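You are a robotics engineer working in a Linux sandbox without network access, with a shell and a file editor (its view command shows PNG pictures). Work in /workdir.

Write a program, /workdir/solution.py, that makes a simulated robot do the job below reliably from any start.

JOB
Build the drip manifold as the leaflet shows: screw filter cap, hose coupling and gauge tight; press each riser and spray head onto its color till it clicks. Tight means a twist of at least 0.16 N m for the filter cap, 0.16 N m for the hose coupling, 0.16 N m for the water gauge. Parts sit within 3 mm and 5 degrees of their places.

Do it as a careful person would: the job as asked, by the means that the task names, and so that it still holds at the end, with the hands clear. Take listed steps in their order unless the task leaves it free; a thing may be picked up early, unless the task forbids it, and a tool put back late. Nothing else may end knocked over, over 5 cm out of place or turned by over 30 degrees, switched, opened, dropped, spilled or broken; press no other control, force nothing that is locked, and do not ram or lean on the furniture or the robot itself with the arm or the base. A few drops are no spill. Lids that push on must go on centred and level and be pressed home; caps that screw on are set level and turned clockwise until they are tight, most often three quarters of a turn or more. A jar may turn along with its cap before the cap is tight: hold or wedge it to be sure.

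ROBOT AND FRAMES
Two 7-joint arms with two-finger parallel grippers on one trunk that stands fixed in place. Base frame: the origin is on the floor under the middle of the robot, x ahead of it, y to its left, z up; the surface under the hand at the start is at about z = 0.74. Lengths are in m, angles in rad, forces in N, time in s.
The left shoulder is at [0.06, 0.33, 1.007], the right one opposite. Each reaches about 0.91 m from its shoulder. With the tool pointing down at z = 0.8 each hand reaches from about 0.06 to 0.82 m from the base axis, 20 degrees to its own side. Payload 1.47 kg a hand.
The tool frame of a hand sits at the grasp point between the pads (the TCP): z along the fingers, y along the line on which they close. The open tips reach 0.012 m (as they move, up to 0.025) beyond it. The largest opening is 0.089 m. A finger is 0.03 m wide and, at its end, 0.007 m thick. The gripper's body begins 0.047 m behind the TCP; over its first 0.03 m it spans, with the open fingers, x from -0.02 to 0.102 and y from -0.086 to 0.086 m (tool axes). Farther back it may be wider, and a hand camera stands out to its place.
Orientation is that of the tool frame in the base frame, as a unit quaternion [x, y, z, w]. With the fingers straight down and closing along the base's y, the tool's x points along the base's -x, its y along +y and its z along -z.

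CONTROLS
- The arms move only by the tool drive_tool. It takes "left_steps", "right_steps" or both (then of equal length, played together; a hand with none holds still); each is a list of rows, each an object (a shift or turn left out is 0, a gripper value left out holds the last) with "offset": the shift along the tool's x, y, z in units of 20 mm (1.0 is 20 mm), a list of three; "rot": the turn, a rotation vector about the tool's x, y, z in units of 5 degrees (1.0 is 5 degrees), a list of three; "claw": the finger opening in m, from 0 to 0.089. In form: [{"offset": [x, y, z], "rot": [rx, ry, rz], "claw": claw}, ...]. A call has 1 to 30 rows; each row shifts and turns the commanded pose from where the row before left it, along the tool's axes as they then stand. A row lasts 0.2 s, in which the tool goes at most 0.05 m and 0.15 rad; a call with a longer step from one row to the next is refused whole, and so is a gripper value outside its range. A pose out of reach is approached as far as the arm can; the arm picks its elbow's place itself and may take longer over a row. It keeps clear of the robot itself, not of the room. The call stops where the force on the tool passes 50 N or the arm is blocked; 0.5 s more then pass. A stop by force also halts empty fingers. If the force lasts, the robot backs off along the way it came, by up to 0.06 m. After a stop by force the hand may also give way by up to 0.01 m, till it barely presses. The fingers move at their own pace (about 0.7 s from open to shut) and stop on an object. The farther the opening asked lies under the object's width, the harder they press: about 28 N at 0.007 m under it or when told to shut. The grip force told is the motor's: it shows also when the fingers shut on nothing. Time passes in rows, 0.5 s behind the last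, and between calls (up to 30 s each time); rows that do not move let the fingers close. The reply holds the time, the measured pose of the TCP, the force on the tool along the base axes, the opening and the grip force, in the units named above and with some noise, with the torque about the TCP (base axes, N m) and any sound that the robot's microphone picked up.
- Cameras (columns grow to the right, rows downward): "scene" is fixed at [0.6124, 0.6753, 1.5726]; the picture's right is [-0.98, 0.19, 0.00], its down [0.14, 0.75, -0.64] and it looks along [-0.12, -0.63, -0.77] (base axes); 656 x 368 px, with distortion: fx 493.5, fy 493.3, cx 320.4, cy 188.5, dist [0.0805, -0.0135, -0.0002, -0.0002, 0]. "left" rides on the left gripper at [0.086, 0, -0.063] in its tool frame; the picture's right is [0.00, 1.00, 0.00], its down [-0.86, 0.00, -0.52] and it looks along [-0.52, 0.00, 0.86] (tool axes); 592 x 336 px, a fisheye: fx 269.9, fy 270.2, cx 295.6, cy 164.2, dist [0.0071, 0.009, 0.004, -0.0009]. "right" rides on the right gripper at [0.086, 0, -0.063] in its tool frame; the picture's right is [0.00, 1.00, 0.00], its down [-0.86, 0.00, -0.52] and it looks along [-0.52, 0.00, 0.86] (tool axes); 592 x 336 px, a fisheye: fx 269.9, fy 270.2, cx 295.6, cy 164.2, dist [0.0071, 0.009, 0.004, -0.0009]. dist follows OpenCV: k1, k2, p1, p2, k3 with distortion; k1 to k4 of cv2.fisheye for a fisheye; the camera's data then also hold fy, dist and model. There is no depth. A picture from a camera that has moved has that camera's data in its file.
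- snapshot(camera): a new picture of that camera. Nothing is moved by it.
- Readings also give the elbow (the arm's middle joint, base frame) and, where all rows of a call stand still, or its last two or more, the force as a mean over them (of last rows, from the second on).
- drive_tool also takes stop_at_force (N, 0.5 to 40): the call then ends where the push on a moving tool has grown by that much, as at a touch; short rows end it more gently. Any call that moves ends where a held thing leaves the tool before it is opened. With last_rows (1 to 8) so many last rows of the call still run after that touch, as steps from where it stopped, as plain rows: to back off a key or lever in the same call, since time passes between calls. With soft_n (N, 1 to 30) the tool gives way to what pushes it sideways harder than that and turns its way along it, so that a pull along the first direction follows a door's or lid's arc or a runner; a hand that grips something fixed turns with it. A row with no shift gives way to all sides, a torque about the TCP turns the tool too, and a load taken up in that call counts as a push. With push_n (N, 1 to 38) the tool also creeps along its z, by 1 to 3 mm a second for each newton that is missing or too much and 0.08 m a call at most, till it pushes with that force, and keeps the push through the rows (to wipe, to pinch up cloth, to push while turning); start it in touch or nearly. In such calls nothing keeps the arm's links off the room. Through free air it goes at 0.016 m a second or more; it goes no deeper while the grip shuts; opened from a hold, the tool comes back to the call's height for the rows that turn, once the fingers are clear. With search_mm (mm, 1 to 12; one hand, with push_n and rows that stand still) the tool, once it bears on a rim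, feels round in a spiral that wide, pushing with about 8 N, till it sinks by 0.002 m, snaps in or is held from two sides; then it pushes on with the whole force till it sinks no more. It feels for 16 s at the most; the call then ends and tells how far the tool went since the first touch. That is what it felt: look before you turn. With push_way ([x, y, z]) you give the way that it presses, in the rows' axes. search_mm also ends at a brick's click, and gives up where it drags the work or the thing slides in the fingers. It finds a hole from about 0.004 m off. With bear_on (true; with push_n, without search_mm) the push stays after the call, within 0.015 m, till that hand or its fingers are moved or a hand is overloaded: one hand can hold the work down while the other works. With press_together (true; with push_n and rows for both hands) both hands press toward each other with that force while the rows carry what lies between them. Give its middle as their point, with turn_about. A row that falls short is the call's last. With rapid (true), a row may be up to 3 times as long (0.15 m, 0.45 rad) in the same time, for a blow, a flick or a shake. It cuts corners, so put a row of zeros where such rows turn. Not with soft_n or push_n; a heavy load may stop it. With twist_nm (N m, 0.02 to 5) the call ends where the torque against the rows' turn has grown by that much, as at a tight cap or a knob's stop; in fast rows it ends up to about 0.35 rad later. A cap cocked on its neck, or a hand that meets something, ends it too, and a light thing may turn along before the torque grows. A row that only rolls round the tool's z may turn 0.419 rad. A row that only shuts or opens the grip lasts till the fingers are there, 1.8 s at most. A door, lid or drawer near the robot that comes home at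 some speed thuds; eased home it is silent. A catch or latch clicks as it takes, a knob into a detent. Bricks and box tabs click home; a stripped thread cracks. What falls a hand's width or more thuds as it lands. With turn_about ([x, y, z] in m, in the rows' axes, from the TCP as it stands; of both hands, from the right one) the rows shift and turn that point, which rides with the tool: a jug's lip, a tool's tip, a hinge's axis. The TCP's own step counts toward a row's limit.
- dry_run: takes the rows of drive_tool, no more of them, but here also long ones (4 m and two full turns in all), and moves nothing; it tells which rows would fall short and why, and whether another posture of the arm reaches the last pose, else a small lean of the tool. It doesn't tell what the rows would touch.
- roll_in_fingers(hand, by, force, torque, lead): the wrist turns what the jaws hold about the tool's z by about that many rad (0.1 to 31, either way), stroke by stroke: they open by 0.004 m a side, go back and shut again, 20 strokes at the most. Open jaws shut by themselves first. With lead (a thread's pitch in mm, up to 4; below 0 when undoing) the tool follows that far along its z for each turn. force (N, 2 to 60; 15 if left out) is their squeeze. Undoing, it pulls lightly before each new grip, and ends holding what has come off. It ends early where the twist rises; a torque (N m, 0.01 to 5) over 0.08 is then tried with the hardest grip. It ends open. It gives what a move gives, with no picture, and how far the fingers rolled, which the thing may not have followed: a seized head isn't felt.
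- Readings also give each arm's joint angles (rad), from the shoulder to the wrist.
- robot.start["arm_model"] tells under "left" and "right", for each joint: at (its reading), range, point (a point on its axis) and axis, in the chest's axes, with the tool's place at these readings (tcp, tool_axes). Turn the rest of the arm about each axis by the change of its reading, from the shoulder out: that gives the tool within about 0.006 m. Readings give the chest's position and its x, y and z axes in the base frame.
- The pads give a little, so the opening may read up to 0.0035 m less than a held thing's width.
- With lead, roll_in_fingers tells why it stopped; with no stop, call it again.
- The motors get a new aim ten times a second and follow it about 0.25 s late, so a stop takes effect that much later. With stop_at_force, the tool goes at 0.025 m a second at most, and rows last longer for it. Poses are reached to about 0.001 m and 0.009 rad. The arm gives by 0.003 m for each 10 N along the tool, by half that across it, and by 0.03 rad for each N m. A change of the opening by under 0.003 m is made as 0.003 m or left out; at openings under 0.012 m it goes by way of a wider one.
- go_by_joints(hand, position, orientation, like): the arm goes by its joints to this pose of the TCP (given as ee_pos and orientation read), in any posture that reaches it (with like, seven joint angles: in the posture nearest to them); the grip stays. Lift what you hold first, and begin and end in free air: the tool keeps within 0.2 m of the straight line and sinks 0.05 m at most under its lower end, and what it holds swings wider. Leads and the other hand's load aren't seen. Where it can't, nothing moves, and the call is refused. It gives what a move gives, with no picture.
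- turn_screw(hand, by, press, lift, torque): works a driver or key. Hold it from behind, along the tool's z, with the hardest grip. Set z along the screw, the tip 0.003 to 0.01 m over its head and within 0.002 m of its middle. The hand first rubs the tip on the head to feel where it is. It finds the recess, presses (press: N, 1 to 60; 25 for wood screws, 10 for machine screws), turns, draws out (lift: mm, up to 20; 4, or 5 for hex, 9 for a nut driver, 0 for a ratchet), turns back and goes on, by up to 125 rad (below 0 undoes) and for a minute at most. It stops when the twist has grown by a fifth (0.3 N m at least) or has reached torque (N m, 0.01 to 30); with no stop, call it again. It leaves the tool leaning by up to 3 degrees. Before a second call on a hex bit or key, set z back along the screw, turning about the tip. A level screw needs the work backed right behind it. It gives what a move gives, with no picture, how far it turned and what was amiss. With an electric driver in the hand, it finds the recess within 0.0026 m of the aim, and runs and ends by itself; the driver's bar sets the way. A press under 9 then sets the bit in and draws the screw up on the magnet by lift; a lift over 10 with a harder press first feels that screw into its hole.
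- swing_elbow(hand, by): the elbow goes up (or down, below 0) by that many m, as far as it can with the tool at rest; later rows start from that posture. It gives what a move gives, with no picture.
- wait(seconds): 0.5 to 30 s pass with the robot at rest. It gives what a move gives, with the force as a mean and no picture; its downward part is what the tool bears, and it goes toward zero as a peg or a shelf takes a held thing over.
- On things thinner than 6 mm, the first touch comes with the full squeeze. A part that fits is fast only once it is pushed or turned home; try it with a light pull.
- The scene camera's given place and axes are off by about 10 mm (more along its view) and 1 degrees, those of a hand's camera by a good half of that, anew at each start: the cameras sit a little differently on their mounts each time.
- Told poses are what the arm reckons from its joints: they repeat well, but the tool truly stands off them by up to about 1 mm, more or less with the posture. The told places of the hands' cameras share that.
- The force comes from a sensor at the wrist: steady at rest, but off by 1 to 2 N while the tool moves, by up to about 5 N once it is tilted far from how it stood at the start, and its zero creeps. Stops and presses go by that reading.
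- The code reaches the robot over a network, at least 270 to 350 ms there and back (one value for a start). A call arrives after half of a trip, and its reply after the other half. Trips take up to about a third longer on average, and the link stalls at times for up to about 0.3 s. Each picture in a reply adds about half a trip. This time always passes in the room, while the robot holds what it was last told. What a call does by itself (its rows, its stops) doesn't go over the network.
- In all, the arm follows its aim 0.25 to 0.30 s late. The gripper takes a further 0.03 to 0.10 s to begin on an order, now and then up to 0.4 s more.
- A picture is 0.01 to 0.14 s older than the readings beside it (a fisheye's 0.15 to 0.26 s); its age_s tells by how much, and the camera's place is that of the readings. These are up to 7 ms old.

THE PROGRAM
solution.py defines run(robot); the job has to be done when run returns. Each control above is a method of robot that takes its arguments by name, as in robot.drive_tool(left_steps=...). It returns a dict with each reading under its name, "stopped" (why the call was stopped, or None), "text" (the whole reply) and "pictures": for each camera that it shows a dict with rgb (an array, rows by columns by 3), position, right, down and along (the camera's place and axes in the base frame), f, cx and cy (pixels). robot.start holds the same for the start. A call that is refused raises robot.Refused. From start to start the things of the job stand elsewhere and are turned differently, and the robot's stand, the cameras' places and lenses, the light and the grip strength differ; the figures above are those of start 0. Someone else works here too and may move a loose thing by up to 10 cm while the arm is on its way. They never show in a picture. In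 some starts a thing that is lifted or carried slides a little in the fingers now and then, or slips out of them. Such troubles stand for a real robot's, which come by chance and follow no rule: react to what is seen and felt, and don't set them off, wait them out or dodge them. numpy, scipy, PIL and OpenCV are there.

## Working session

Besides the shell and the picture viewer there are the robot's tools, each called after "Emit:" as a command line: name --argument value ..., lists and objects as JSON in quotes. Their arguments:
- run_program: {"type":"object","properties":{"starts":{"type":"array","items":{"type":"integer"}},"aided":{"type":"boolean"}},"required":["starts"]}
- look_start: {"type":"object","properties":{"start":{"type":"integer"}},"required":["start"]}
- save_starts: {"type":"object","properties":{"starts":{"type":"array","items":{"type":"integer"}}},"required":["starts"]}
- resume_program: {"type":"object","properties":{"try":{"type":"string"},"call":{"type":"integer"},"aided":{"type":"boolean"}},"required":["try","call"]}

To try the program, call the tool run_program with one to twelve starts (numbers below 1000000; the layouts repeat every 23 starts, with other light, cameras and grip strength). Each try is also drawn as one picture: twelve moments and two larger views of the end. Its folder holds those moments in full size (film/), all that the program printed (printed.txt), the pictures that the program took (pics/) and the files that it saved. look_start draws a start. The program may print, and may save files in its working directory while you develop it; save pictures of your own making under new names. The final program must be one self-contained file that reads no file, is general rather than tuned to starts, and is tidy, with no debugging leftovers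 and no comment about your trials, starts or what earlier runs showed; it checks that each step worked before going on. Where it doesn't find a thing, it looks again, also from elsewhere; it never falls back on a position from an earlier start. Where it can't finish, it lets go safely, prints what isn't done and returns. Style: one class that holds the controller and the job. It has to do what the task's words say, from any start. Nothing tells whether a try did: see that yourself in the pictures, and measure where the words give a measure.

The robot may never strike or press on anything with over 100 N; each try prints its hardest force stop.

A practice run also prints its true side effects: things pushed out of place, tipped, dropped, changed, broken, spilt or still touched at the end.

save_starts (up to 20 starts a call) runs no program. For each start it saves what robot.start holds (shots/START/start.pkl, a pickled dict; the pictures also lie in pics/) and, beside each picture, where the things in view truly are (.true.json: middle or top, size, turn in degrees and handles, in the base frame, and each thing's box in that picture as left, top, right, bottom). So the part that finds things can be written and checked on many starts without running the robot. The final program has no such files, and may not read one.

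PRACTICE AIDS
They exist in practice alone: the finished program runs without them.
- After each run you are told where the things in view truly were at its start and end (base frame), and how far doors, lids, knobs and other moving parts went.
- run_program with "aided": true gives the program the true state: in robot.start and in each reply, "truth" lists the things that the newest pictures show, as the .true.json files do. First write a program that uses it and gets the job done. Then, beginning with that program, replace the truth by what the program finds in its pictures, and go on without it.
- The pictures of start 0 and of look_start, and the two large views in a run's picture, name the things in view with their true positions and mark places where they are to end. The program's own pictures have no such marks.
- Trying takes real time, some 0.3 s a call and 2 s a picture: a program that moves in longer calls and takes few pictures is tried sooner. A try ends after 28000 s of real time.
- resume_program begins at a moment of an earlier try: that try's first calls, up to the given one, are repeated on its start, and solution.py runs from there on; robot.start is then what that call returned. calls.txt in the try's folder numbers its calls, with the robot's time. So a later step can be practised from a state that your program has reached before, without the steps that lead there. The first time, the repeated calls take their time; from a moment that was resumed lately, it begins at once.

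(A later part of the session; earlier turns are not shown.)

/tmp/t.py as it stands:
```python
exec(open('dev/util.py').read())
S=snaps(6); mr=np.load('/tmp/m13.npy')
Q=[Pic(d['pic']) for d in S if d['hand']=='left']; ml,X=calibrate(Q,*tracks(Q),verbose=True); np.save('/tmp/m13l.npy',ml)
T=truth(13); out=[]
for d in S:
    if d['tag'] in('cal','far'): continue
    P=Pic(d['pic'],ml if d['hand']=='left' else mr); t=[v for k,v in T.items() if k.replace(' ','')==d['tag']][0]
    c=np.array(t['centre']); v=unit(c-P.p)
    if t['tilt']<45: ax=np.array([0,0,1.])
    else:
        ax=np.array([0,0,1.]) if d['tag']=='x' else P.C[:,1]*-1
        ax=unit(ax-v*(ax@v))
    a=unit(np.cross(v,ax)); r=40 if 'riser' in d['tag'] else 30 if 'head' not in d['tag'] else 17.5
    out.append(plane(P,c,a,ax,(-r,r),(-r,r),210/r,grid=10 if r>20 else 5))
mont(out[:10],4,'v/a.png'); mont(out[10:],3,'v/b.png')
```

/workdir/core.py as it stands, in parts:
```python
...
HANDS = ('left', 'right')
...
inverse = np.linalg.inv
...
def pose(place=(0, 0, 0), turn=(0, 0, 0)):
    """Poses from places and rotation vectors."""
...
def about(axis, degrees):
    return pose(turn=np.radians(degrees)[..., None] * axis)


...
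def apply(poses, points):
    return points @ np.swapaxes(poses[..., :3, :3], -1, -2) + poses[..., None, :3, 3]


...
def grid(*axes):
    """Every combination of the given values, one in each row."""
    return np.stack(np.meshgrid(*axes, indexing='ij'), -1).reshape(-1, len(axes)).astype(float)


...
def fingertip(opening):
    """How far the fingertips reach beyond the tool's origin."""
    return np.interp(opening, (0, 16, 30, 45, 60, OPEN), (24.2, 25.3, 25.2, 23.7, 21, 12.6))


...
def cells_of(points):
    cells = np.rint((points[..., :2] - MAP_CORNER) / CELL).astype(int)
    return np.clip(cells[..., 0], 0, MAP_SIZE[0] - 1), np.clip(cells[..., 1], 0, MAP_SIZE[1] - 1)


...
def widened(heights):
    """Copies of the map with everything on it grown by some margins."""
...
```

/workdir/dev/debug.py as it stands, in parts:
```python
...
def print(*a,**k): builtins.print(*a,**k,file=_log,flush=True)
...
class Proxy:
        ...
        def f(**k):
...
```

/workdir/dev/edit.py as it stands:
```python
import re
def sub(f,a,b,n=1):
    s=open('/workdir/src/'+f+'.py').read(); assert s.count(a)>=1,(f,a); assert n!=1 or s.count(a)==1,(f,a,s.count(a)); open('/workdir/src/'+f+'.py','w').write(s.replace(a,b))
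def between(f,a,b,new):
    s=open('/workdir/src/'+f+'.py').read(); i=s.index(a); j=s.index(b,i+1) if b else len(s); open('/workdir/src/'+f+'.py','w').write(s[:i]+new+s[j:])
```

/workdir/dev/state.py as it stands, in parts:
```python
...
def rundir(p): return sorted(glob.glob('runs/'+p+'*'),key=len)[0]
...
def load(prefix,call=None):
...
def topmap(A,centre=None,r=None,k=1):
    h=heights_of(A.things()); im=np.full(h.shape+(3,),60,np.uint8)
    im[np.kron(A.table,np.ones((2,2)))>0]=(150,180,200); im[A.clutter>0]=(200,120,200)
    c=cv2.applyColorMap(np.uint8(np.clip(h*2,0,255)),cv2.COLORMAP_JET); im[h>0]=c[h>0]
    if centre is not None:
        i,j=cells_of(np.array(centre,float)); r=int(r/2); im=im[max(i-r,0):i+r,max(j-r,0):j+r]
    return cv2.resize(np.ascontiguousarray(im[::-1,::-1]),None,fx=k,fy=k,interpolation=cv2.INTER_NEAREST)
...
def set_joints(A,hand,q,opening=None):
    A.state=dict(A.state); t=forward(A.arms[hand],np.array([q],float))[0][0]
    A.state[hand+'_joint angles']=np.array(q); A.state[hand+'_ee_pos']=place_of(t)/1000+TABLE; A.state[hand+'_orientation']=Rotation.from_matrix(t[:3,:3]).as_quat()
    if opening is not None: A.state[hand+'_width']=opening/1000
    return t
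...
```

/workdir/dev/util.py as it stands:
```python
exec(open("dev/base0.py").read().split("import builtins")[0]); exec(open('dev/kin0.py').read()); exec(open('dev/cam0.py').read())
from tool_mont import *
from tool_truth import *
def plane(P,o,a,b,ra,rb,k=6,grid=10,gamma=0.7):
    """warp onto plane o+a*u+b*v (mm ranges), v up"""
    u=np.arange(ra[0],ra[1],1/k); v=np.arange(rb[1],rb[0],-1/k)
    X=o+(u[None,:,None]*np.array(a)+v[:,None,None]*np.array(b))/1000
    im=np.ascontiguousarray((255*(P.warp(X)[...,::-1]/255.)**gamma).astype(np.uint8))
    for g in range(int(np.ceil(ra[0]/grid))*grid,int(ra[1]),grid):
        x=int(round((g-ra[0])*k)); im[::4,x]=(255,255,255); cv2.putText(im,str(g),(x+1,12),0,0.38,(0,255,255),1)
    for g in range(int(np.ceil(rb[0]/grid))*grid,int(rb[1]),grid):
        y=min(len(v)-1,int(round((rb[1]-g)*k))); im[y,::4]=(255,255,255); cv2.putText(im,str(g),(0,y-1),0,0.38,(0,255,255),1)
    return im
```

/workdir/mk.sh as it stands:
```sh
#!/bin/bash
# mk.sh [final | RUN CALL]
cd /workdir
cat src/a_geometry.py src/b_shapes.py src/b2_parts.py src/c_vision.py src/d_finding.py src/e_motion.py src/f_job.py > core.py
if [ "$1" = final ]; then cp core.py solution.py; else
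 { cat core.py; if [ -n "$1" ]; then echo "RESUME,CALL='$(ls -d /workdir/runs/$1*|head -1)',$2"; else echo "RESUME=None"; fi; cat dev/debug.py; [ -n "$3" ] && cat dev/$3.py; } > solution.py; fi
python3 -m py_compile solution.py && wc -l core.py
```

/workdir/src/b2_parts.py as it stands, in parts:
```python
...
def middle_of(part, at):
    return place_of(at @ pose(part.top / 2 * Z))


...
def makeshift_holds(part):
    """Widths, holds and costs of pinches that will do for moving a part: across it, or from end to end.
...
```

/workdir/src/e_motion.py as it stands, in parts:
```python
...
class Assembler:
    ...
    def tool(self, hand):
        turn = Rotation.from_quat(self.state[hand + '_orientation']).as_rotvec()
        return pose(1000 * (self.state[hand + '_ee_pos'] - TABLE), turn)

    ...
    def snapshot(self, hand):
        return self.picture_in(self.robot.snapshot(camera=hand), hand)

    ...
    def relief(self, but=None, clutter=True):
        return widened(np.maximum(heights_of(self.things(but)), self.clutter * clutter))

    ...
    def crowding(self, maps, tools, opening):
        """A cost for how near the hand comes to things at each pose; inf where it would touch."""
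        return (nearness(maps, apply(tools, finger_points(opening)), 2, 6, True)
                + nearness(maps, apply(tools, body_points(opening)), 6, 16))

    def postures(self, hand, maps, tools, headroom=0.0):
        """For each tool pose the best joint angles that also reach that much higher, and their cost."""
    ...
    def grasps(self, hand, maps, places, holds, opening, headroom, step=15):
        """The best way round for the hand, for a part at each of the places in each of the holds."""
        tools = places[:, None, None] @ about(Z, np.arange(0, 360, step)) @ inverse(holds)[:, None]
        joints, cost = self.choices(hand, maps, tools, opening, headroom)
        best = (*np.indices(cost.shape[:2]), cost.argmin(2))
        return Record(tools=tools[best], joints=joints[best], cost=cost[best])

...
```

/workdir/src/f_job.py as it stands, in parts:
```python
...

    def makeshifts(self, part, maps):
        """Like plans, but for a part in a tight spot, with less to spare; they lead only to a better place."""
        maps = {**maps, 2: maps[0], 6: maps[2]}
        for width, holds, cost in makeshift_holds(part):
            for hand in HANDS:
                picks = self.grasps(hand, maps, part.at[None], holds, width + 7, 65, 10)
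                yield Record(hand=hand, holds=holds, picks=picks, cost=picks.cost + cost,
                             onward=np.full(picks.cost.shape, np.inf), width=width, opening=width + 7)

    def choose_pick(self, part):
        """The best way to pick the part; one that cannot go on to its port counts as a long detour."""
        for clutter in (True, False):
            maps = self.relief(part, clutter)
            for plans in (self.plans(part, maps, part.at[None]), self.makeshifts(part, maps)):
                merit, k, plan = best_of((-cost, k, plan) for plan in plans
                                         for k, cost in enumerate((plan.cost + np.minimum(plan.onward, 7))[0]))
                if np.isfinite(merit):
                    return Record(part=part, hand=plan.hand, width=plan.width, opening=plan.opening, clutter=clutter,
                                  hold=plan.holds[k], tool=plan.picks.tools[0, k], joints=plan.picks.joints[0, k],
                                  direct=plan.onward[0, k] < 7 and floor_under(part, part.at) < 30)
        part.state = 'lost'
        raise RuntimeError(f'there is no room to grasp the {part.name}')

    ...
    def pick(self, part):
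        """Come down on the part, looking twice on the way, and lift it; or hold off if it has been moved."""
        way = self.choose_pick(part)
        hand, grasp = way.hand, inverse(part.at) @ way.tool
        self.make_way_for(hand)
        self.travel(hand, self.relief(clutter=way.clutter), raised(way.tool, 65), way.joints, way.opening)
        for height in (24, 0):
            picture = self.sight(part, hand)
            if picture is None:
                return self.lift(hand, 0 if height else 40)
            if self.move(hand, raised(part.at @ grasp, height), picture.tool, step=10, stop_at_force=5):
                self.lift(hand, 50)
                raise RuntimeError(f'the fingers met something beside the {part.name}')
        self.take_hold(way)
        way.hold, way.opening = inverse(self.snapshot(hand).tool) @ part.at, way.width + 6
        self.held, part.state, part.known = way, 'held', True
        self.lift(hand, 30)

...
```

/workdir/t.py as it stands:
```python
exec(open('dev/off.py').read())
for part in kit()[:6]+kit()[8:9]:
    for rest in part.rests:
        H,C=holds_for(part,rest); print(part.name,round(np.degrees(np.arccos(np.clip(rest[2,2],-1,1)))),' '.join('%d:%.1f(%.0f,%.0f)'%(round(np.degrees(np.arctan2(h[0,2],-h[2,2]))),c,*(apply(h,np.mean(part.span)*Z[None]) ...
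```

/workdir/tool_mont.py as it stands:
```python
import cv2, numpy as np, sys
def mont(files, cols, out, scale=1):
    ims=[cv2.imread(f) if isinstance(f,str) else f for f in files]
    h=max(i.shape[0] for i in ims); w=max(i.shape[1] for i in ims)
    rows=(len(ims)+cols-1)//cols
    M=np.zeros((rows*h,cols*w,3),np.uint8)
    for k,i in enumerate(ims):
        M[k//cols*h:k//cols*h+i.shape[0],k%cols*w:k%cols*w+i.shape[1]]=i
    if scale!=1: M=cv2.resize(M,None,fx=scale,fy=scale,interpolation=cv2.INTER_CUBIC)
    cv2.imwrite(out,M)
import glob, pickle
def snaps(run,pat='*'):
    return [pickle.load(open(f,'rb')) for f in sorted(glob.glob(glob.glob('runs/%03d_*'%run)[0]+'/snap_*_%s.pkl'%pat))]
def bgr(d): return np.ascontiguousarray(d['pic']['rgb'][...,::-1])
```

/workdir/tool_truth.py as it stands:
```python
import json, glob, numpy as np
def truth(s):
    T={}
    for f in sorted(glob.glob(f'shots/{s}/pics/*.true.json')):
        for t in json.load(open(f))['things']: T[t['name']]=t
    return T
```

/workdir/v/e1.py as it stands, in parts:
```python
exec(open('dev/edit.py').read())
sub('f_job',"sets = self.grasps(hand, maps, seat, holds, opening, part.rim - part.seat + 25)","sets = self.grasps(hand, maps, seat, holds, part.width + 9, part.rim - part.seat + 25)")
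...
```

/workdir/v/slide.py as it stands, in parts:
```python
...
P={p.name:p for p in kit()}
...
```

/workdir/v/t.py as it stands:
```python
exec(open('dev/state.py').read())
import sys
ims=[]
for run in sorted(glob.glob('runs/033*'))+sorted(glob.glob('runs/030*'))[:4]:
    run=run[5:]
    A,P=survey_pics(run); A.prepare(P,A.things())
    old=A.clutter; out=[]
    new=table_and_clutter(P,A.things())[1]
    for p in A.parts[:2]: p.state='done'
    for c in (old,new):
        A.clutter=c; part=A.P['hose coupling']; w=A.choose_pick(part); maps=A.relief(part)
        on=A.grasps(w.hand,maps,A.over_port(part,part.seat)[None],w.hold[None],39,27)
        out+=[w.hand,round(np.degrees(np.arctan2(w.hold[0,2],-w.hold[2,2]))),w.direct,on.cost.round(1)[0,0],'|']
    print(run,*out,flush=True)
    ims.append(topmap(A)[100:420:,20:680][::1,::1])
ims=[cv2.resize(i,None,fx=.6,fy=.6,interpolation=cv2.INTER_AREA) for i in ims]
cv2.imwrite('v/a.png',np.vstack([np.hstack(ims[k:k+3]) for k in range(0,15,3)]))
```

View /workdir/v/a.png

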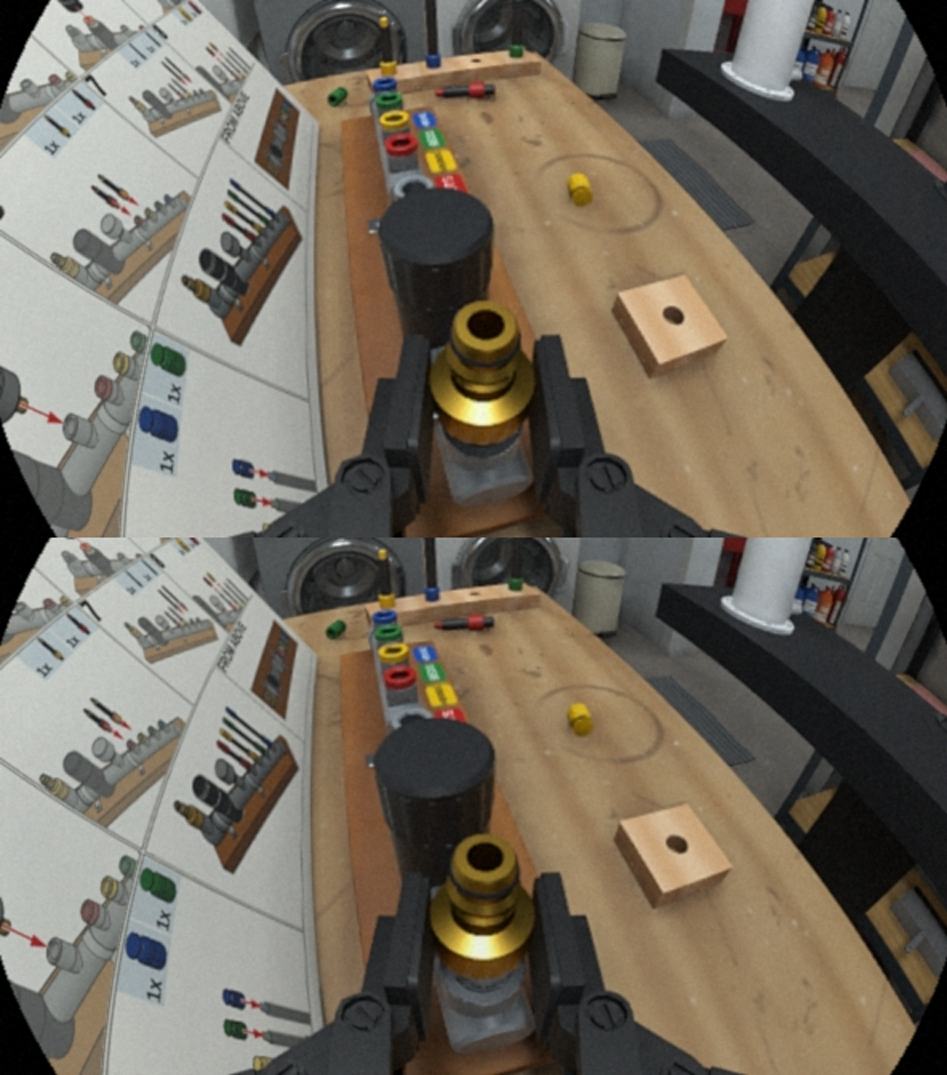

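```bash
cd /workdir && sed -i "s/+sorted(glob.glob('runs\/030\*'))\[:4\]/+['runs\/031_start32'][:0]/; s/range(0,15,3)/range(0,9,3)/" v/t.py && ./py v/t.py >/dev/null; W=230 ./lg 033_start60 455 530 | grep -v "^[0-9]* [lr] " | head -70
```

```text
455 TRUE man [632. -32.] -90.0 TRUE part [633. -109. 168.] -165.0 0
 hold [0.56 0.21 0.37 0.37] [0. 0.34 0.] 0.0 true-old [-1.93 0. 0.45] tilt 0 0
 refit 0.48 [0.11 -0.99 -0.07 0.03] at [631.45 -31.71] -89.91
457 TRUE man [632. -32.] -90.0 TRUE part [632. -109. 147.] -165.0 0
 hold [0.58 0.29 0.41 0.36] [0. 0.13 0.] 0.0 true-old [-0.91 -0.38 0.69] tilt 0 0
 refit 0.44 [0.11 -0.03 -0.04 -0.09] at [631.42 -31.81] -90.00
 foot [0.1 -0.42 -2.02] tilt 0.5
 foot [0.24 -0.19 -3.37] tilt 1.0
 foot [-0.04 -0.44 -4.4] tilt 1.7
 foot [0.09 -0.29 -5.58] tilt 2.1
== yellow spray head set call 464 t 866.8 cpu 39
468 TRUE man [632. -32.] -90.0 TRUE part [632. -109. 136.] -165.0 2
 refit 0.64 [0.32 0.42 0. 0.06] at [631.83 -32.13] -89.94
== green spray head loose call 477 t 887.9 cpu 39
 pick right width 20.8 7 slant 180 direct False clutter True z [0.51 0.39 -0.77] [0.19 0.8 -0.28 1.47 1.21 0.61 -1.54]
483 TRUE man [632. -32.] -90.0 TRUE part [796. -291. 8.] -53.0 90
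 confirm 0.71 [796.57 -290.91 8.3] moved [-0.95 -0.37 0.] axis [0.61 -0.79 0.] 1.0
485 TRUE man [632. -32.] -90.0 TRUE part [856. -305. 8.] -84.0 90
 confirm 0.00 [796.65 -290.92 8.3] moved [0.08 -0.01 -0.] axis [0.61 -0.79 0.] 1.0
 search green spray head 0.75 (array([856.06, -304.75, 8.3]), array([0.99, 0.11, 0.]))
Setback: the green spray head is not where it was.
== green spray head loose call 485 t 903.4 cpu 40
Setback: there is no room to grasp the green spray head.
== green spray head lost call 485 t 903.4 cpu 40
488 TRUE man [632. -32.] -90.0 TRUE part [856. -305. 8.] -84.0 90
 search green spray head 0.68 (array([854.79, -304.83, 8.3]), array([1. , 0.09, 0.]))
== green spray head loose call 488 t 908.2 cpu 41
Setback: there is no room to grasp the green spray head.
== green spray head lost call 488 t 908.2 cpu 41
491 TRUE man [632. -32.] -90.0 TRUE part [856. -305. 8.] -84.0 90
 search green spray head 0.70 (array([855.43, -304.74, 8.3]), array([0.99, 0.12, 0.]))
== green spray head loose call 491 t 914.2 cpu 42
Setback: there is no room to grasp the green spray head.
== green spray head lost call 491 t 914.2 cpu 42
494 TRUE man [632. -32.] -90.0 TRUE part [856. -305. 8.] -84.0 90
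 search green spray head 0.68 (array([855.02, -304.79, 8.3]), array([1. , 0.08, 0.]))
== green spray head loose call 494 t 918.8 cpu 42
Setback: there is no room to grasp the green spray head.
== green spray head lost call 494 t 918.8 cpu 43
497 TRUE man [632. -32.] -90.0 TRUE part [856. -305. 8.] -84.0 90
 search green spray head 0.66 (array([855.18, -304.59, 8.3]), array([0.99, 0.12, 0.]))
== green spray head loose call 497 t 924.7 cpu 44
Setback: there is no room to grasp the green spray head.
== green spray head lost call 497 t 924.7 cpu 44
500 TRUE man [632. -32.] -90.0 TRUE part [856. -305. 8.] -84.0 90
 search green spray head 0.69 (array([854.92, -304.57, 8.3]), array([0.99, 0.11, 0.]))
== green spray head loose call 500 t 929.2 cpu 44
Setback: there is no room to grasp the green spray head.
== green spray head lost call 500 t 929.2 cpu 45
503 TRUE man [632. -32.] -90.0 TRUE part [856. -305. 8.] -84.0 90
 search green spray head 0.66 (array([855.21, -304.5 , 8.3]), array([0.99, 0.11, 0.]))
== green spray head loose call 503 t 935.3 cpu 45
Setback: there is no room to grasp the green spray head.
== green spray head lost call 503 t 935.3 cpu 46
506 TRUE man [632. -32.] -90.0 TRUE part [856. -305. 8.] -84.0 90
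 search green spray head 0.68 (array([854.93, -304.68, 8.3]), array([0.99, 0.14, 0.]))
== green spray head loose call 506 t 939.8 cpu 46
 pick right width 16.6 7 slant 150 direct False clutter True z [0.86 0.12 -0.5] [0.33 0.94 -0.36 1.34 2.38 0.24 -2.16]
510 TRUE man [632. -32.] -90.0 TRUE part [856. -305. 8.] -84.0 90
 confirm 0.77 [854.36 -304.8 8.3] moved [-0.58 -0.12 -0.] axis [0.99 0.12 0.] 1.0
512 TRUE man [632. -32.] -90.0 TRUE part [856. -305. 8.] -84.0 90
 confirm 0.75 [855.01 -304.82 8.3] moved [0.66 -0.02 -0.] axis [1. 0.09 0.] 1.0
515 TRUE man [632. -32.] -90.0 TRUE part [856. -305. 8.] -81.0 90
== green spray head held call 516 t 955.3 cpu 47
 place [500. -52. 8.3] [0. 1. 0.] z [-0. 0.87 -0.5]
== green spray head loose call 523 t 973.4 cpu 48
 pick left width 16.6 11 slant -90 direct True clutter True z [0. 0. -1.] [0.72 0.53 0. 1.72 -0. 0.89 -0.85]
529 TRUE man [632. -32.] -90.0 TRUE part [500. -52. 8.] 3.0 90
 confirm 0.78 [499.87 -52.01 8.3] moved [-0.13 -0.01 -0.] axis [-0.06 1. 0.] 0.998
```

View /workdir/v/a.png

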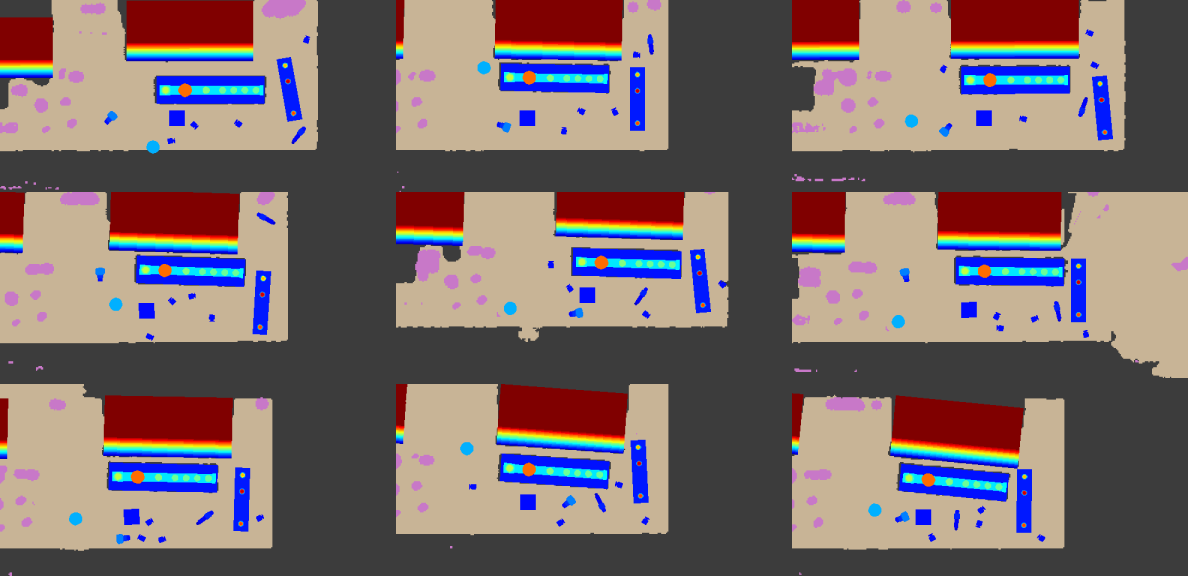

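```bash
cd /workdir && cat > v/t.py <<'E'
exec(open('dev/state.py').read())
A=load('033_start60',488); part=A.P['green spray head']; set_joints(A,'right',[0.19,0.8,-0.28,1.47,1.21,0.61,-1.54])
cv2.imwrite('v/a.png',topmap(A,(750,-250),260,3))
maps=A.relief(part); maps={**maps,2:maps[0],6:maps[2]}; hand='right'
for width,holds,cost in makeshift_holds(part):
    tools=(part.at@about(Z,np.arange(0,360,10))@inverse(holds)[:,None]).reshape(-1,4,4); opening=width+7
    tips=apply(tools,grid((-15,15),(-opening/2-7,opening/2+7),(fingertip(opening),)))
    ok=(tools[:,2,2]<0.2)&(tips[...,2].min(1)>0.5); T=tools[ok]
    c=A.crowding(maps,T,opening); T=T[np.isfinite(c)]
    print(width,len(tools),ok.sum(),len(T))
    for name,m,h in (('all',maps,65),('no headroom',maps,0),('no obstacles',widened(0*maps[0]),65),('neither',widened(0*maps[0]),0)):
        j,c=A.postures(hand,m,T,h); k=np.isfinite(c); print('  ',name,k.sum(),np.unique(T[k][:,:3,2].round(1),axis=0)[:8].tolist())
    print('   clear dirs',np.unique(T[:,:3,2].round(1),axis=0)[::4].tolist())
print(A.arms['right'].low,A.arms['right'].high)
E
./py v/t.py
```

```text
16.6 51840 414 42
   all 0 []
   no headroom 0 []
   no obstacles 0 []
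   neither 0 []
   clear dirs [[-0.3, 0.1, -1.0]]
20.8 1440 174 29
   all 0 []
   no headroom 0 []
   no obstacles 0 []
   neither 0 []
   clear dirs [[-0.1, 0.6, -0.8], [-0.0, 0.2, -1.0]]
[-3.05 -2.02 -3.05 -0.05 -3.05 -1.66 -3.05] [3.05 2.06 3.05 3.16 3.05 3.11 3.05]
```

View /workdir/v/a.png

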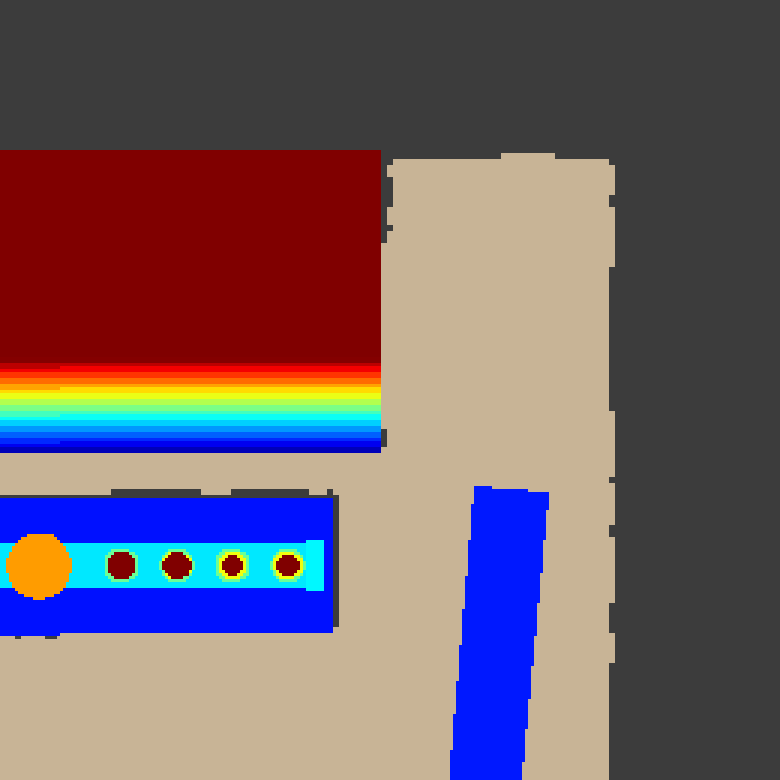

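```bash
cd /workdir && cat > v/t.py <<'E'
exec(open('dev/state.py').read())
A=load('033_start60',488); part=A.P['green spray head']; set_joints(A,'right',[0.19,0.8,-0.28,1.47,1.21,0.61,-1.54])
at0=part.at.copy(); mid=middle_of(part,at0); print(mid)
maps=A.relief(part)
for skew in (0,-10,10,-20,20):
    part.at=pose(mid)@about(Z,skew)@pose(-mid)@at0
    t=time.time(); print(skew,[(p.hand[0],p.width,int(np.isfinite(p.cost).sum()),p.cost.min().round(1)) for p in A.makeshifts(part,maps)],round(time.time()-t,1))
# how often is a moved head out of reach of any grasp?
rng=np.random.default_rng(0)
import collections
for run in ('033_start60','033_start26','033_start44','033_start28'):
    first=min(int(f.split('_')[-1][:-4]) for f in glob.glob(rundir(run)+'/state_*.pkl')); A=load(run,first); C=collections.Counter()
    for p in A.parts[:8]: p.state='done'
    for part in A.parts[8:]:
        at0=part.at.copy(); mid=middle_of(part,at0); maps=A.relief(part)
        for n in range(12):
            a=rng.uniform(0,6.3); d=rng.uniform(40,100); m=mid+d*np.array([np.cos(a),np.sin(a),0]); i,j=cells_of(m)
            if maps[16][i,j]>0 or not A.table[i//2,j//2]: continue
            res='none'; yaw=rng.uniform(-40,40)
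            for skew in (0,-12,12):
                part.at=pose(m)@about(Z,yaw+skew)@pose(-mid)@at0
                try: A.choose_pick(part); res=abs(skew); break
                except RuntimeError: pass
            C[res]+=1
            if res!=0: print(run,part.name,m.round(),res)
        part.at=at0; part.state='loose'
    print(run,C,flush=True)
E
time ./py v/t.py
```

```text
[ 854.79 -304.83    8.3 ]
0 [('l', 16.6, 0, np.float64(inf)), ('r', 16.6, 0, np.float64(inf)), ('l', np.float64(20.8), 0, np.float64(inf)), ('r', np.float64(20.8), 0, np.float64(inf))] 0.1
-10 [('l', 16.6, 0, np.float64(inf)), ('r', 16.6, 0, np.float64(inf)), ('l', np.float64(20.8), 0, np.float64(inf)), ('r', np.float64(20.8), 0, np.float64(inf))] 0.1
10 [('l', 16.6, 0, np.float64(inf)), ('r', 16.6, 26, np.float64(4.1)), ('l', np.float64(20.8), 0, np.float64(inf)), ('r', np.float64(20.8), 0, np.float64(inf))] 0.1
-20 [('l', 16.6, 0, np.float64(inf)), ('r', 16.6, 2, np.float64(6.5)), ('l', np.float64(20.8), 0, np.float64(inf)), ('r', np.float64(20.8), 0, np.float64(inf))] 0.1
20 [('l', 16.6, 0, np.float64(inf)), ('r', 16.6, 30, np.float64(2.5)), ('l', np.float64(20.8), 0, np.float64(inf)), ('r', np.float64(20.8), 0, np.float64(inf))] 0.1
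033_start60 Counter({0: 32})
033_start26 Counter({0: 32})
033_start44 red spray head [ 419. -186.    8.] 12
033_start44 Counter({0: 20, 12: 1})
033_start28 Counter({0: 27})
real	0m22.038s
user	0m22.049s
sys	0m0.180s
```

```bash
cd /workdir && cat > v/e.py <<'E'
exec(open('dev/edit.py').read())
between('f_job','    def makeshifts(','    def choose_pick(','''    def makeshifts(self, part, maps):
        """Like plans, but for a part in a tight spot; they lead only to a better place.

        They have less room to spare, and may leave it to the closing fingers to turn the part square.
        """
        maps, middle = {**maps, 2: maps[0], 6: maps[2]}, middle_of(part, part.at)
        for width, holds, cost in makeshift_holds(part):
            for skew, spare in ((0, 7), (-12, 10), (12, 10)):
                turned = pose(middle) @ about(Z, skew) @ pose(-middle) @ part.at
                for hand in HANDS:
                    picks = self.grasps(hand, maps, turned[None], holds, width + spare, 65, 10)
                    yield Record(hand=hand, holds=holds, picks=picks, cost=picks.cost + cost + spare,
                                 onward=np.full(picks.cost.shape, np.inf), width=width, opening=width + spare)

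''')
sub('f_job',"way.hold, way.opening = inverse(self.snapshot(hand).tool) @ part.at, way.width + 6","way.hold, way.opening = inverse(self.snapshot(hand).tool) @ part.at @ grasp @ way.hold, way.width + 6")
E
python3 v/e.py; ./mk.sh; cat > v/t2.py <<'E'
exec(open('dev/state.py').read())
A=load('033_start60',488); part=A.P['green spray head']; set_joints(A,'right',[0.19,0.8,-0.28,1.47,1.21,0.61,-1.54])
w=A.choose_pick(part); print(w.hand,w.width,w.opening,w.tool[:3,2])
E
./py v/t2.py; W=250 ./lg 033_start43 228 242
```

```text
1779 core.py
right 16.6 26.6 [ 0.48  0.15 -0.87]
228 l 1 t 472.9 [633.5 -53.5 99.8] F [0.3 -0.1 0.3] w 42.0
229 l 2 t 474.1 [633.5 -53.5 99.8] F [0. 0.2 2.2] w 42.0
230 l 18 {'twist_nm': 0.08} t 479.1 [634. -52.9 98.7] F [0.1 2.9 0.1] w 42.0 q [0.15 1.15 0.98 0.97 -0.88 1.38 -2.24] 
231 l 1 t 480.4 [633.5 -53.7 98.7] F [0.3 -0.1 0.] w 50.8
232 l 18 t 484.9 [633.6 -53.3 98.2] F [0.1 0.3 -0.2] w 50.8 q [0.47 0.94 0.23 1.02 -0.2 1.2 2.76] 
233 l 2 t 486.3 [633.6 -53.3 99.2] F [0.3 0.2 0.1] w 50.8
234 l 1 t 488.1 [633.5 -53.3 99.2] F [0.1 0.2 0.5] w 41.6
235 l 2 t 489.4 [633.5 -53.3 99.2] F [-0.3 0.5 2.2] w 41.6
236 l 18 {'twist_nm': 0.08} t 495.1 [635.3 -52.1 96.9] F [3.4 -0.4 0.] w 42.0 q [0.23 1.06 0.73 0.99 -0.66 1.29 -0.42] ['stopped in row 12 (left hand): the force on the tool passed its limit at 50 N (the readings are from after the stop); the command
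237 l 1 t 496.1 [634.6 -51.9 97.1] F [2. 1.5 0.1] w 42.0
238 l 1 t 497.5 [633.9 -52.6 98.2] F [0.3 0. 0.3] w 50.8
239 l 12 t 500.9 [634.1 -52.3 98.2] F [0.5 0. 0.1] w 50.8 q [0.47 0.95 0.21 1. -0.18 1.21 2.74] 
240 l 2 t 502.2 [633.6 -53.2 98.5] F [0.3 -0.4 0.] w 50.8
241 l 1 t 504.0 [633.6 -53.2 98.5] F [0.3 -0.1 0.3] w 41.6
242 l 2 t 505.4 [633.6 -53.2 98.5] F [-0.2 0.2 2.1] w 41.6
```

```bash
cd /workdir && grep -h "^236 " runs/033_start43/log.txt | cut -c150-900;  W=250 ./lg 033_start43 214 228; grep -c "passed its limit" runs/03[03]*/log.txt | grep -v ":0"; grep -B2 -h "passed its limit" runs/033_start4[49]/log.txt | cut -c1-420
```

```text
 ['stopped in row 12 (left hand): the force on the tool passed its limit at 50 N (the readings are from after the stop); the commanded pose is now the measured one']
214 l 18 t 436.5 [633.1 -53.4 103.1] F [-0.1 -0.5 0.5] w 50.8 q [0.47 0.94 0.23 1. -0.2 1.22 2.76] 
215 l 2 t 437.9 [633.3 -52.5 102.8] F [0.3 -0.3 0.2] w 50.8
216 l 1 t 439.1 [632.8 -52.6 102.8] F [-2.2 0.8 0.9] w 42.0
217 l 2 t 440.5 [632.8 -52.6 102.8] F [-3.4 1.5 3.7] w 42.0
218 l 18 {'twist_nm': 0.08} t 446.9 [633.2 -52.8 101.7] F [-3.3 2. 2.5] w 42.0 q [0.15 1.14 0.97 0.97 -0.87 1.38 -2.25] 
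219 l 1 t 448.6 [633.2 -52.7 101.6] F [0.3 0.1 0.4] w 50.8
220 l 18 t 453.2 [633.9 -53.3 101.9] F [0.2 0. 0.2] w 50.8 q [0.47 0.95 0.22 0.99 -0.19 1.22 2.75] 
221 l 2 t 454.5 [633.6 -52.8 100.6] F [0.3 -0.1 -0.1] w 50.8
222 l 1 t 456.5 [633.5 -53. 100.7] F [0.1 0.1 0.1] w 41.2
223 l 2 t 457.7 [633.5 -53. 100.7] F [-0.4 0.2 2.1] w 41.2
224 l 18 {'twist_nm': 0.08} t 464.2 [633.5 -52.7 99.5] F [0.3 -0.6 0.4] w 41.2 q [0.15 1.14 0.96 0.97 -0.86 1.37 -2.25] 
225 l 1 t 465.6 [633.5 -52.7 99.4] F [0.1 0.1 0.3] w 51.2
226 l 18 t 470.1 [633.7 -52.8 99.7] F [0. 0. -0.1] w 51.2 q [0.48 0.94 0.2 1.01 -0.17 1.2 2.74] 
227 l 2 t 471.4 [633.5 -52.7 99.3] F [-0.1 0. 0.] w 51.2
228 l 1 t 472.9 [633.5 -53.5 99.8] F [0.3 -0.1 0.3] w 42.0
runs/030_start33/log.txt:1
runs/033_start43/log.txt:1
runs/033_start44/log.txt:1
runs/033_start45/log.txt:3
runs/033_start48/log.txt:1
runs/033_start49/log.txt:1
428 r 2  t 770.1 [585.5  76.2 155.8] F [ 0.1 -1.3 14.2] T [ 0.01 -0.04  0.02] w 0.0 q 1.363 
429 r 2  t 771.3 [585.   75.9 155.7] F [ 1.1 -0.5 17.9] T [ 0.02 -0.06  0.02] w 0.0 q 1.367 
430 r 2  t 772.5 [585.   75.5 152.4] F [-0.2 -0.2  1.6] T [-0.02 -0.01  0.02] w 0.0 q 1.367 ['heard: snap', 'stopped in row 2 (right hand): the force on the tool passed its limit at 50 N (the readings are from after the stop); the commanded pose is now the measured one']
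--
515 r 2  t 968.2 [ 599.6 -191.7  201.7] F [-1.7 -0.7 17.5] T [ 0.01  0.08 -0.01] w 0.0 q 1.871 
516 r 2  t 969.5 [ 599.3 -191.7  201.4] F [-1.4 -0.3 21. ] T [ 0.03  0.04 -0.02] w 0.0 q 1.873 
517 r 2  t 970.8 [ 599.5 -191.8  197.9] F [-0.7 -0.3  1.4] T [ 0.04  0.01 -0.02] w 0.0 q 1.874 ['heard: snap', 'stopped in row 2 (right hand): the force on the tool passed its limit at 50 N (the readings are from after the stop); the commanded pose is now the measured one']
```

```bash
cd /workdir && grep -rl "hardest" runs/033* | head; cat runs/033_start43/printed.txt | head -20; W=250 ./lg 033_start43 242 256; W=250 ./lg 033_start43 203 213
```

```text
The manifold is built.
END t 995.5 cpu 43 rss 147

242 l 2 t 505.4 [633.6 -53.2 98.5] F [-0.2 0.2 2.1] w 41.6
243 l 18 {'twist_nm': 0.08} t 506.9 [634. -53. 98.4] F [0.8 0.4 0.6] w 41.6 q [0.44 0.95 0.27 1.02 -0.24 1.2 2.29] ['stopped in row 3 (left hand): the torque grew by the amount asked; the commanded pose is now the measured one']
244 l 1 t 507.9 [634. -53. 98.4] F [0.4 -0.1 0.2] w 41.6
245 l 1 t 509.1 [634.1 -53. 98.3] F [0.2 -0.5 0.2] w 41.6
246 l 1 t 510.2 [634.1 -53. 98.3] F [0.3 -0.5 0.1] w 41.6
247 l 1 t 511.3 [634.4 -53.1 98.2] F [0.1 -0.3 -0.1] w 41.6
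248 l 1 t 512.7 [634.4 -53.2 98.2] F [0. -0.1 0.] w 50.8
249 l 4 t 514.4 [634.1 -53.8 143.4] F [0.1 -0.1 -0.1] w 50.8
== red riser loose call 249 t 514.4 cpu 31
 pick left width 17.6 7 slant -90 direct False clutter True z [0.13 -0.15 -0.98] [0.59 0.9 0.46 1.22 -0.46 0.91 1.27]
250 l 1 t 516.3 [634.1 -53.7 143.2] F [0.3 0. -0.1] w 24.8
252 l 12 t 520.2 [515.7 -220.1 95.5] F [0. 0.2 0.2] w 24.8 q [0.56 0.92 0.51 1.21 -0.5 0.93 1.29] 
253 TRUE man [634. -69.] -91.0 TRUE part [500. -227. 8.] -102.0 95
 confirm 0.77 [501.18 -227.13 8.73] moved [0.07 0.02 -0.] axis [-0.98 -0.16 -0.1] 1.0
254 l 6 {'saf': 5} t 523.4 [515.9 -220.6 54.3] F [0. 0.3 0.2] w 24.8
255 TRUE man [634. -69.] -91.0 TRUE part [500. -227. 8.] -102.0 95
 confirm 0.70 [500.85 -227.3 8.73] moved [-0.32 -0.17 0.] axis [-0.98 -0.16 -0.1] 1.0
256 l 4 {'saf': 5} t 526.0 [514.9 -221. 30.9] F [0.1 0.4 0.3] w 24.8
203 l 1 t 410.1 [632.7 -53. 100.2] F [0.2 0.1 0.1] w 48.1
204 l 4 t 411.9 [632.4 -52. 151.7] F [-0.1 -0.1 -0.1] w 48.1
== water gauge set call 204 t 411.9 cpu 31
 stroke left slant 0 angle 5.24 [0.77 0.94 -0.36 0.96 0.3 1.29 2.55]
206 l 13 t 416.1 [633.5 -53.9 129.1] F [0.3 0.3 0.2] w 48.1 q [0.5 0.92 0.18 0.96 -0.15 1.27 2.74] 
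207 l 1 t 417.7 [633.5 -53.9 129.] F [0.2 0.2 0.1] w 51.2
208 TRUE man [633. -68.] -91.0 TRUE part [633. -53. 79.] -125.0 0
 refit 0.60 [-0.03 0.2 0. -0.26] at [633.34 -68.26] -90.80
209 l 4 {'saf': 5} t 420.4 [633.4 -53.2 104.1] F [0.4 0. 0.] w 51.2
210 l 1 t 422.2 [633.4 -53.2 104.3] F [0.1 -0.2 0.] w 42.0
211 l 2 t 423.6 [633.4 -53.2 104.3] F [-0.3 0.1 2.1] w 42.0
212 l 18 {'twist_nm': 0.08} t 430.6 [633.7 -52.6 103.3] F [0.2 0.3 0.5] w 42.0 q [0.15 1.14 0.97 0.96 -0.87 1.39 -2.25] 
213 l 1 t 431.9 [633.5 -52.9 103.2] F [-0.1 0. -0.1] w 50.8
```

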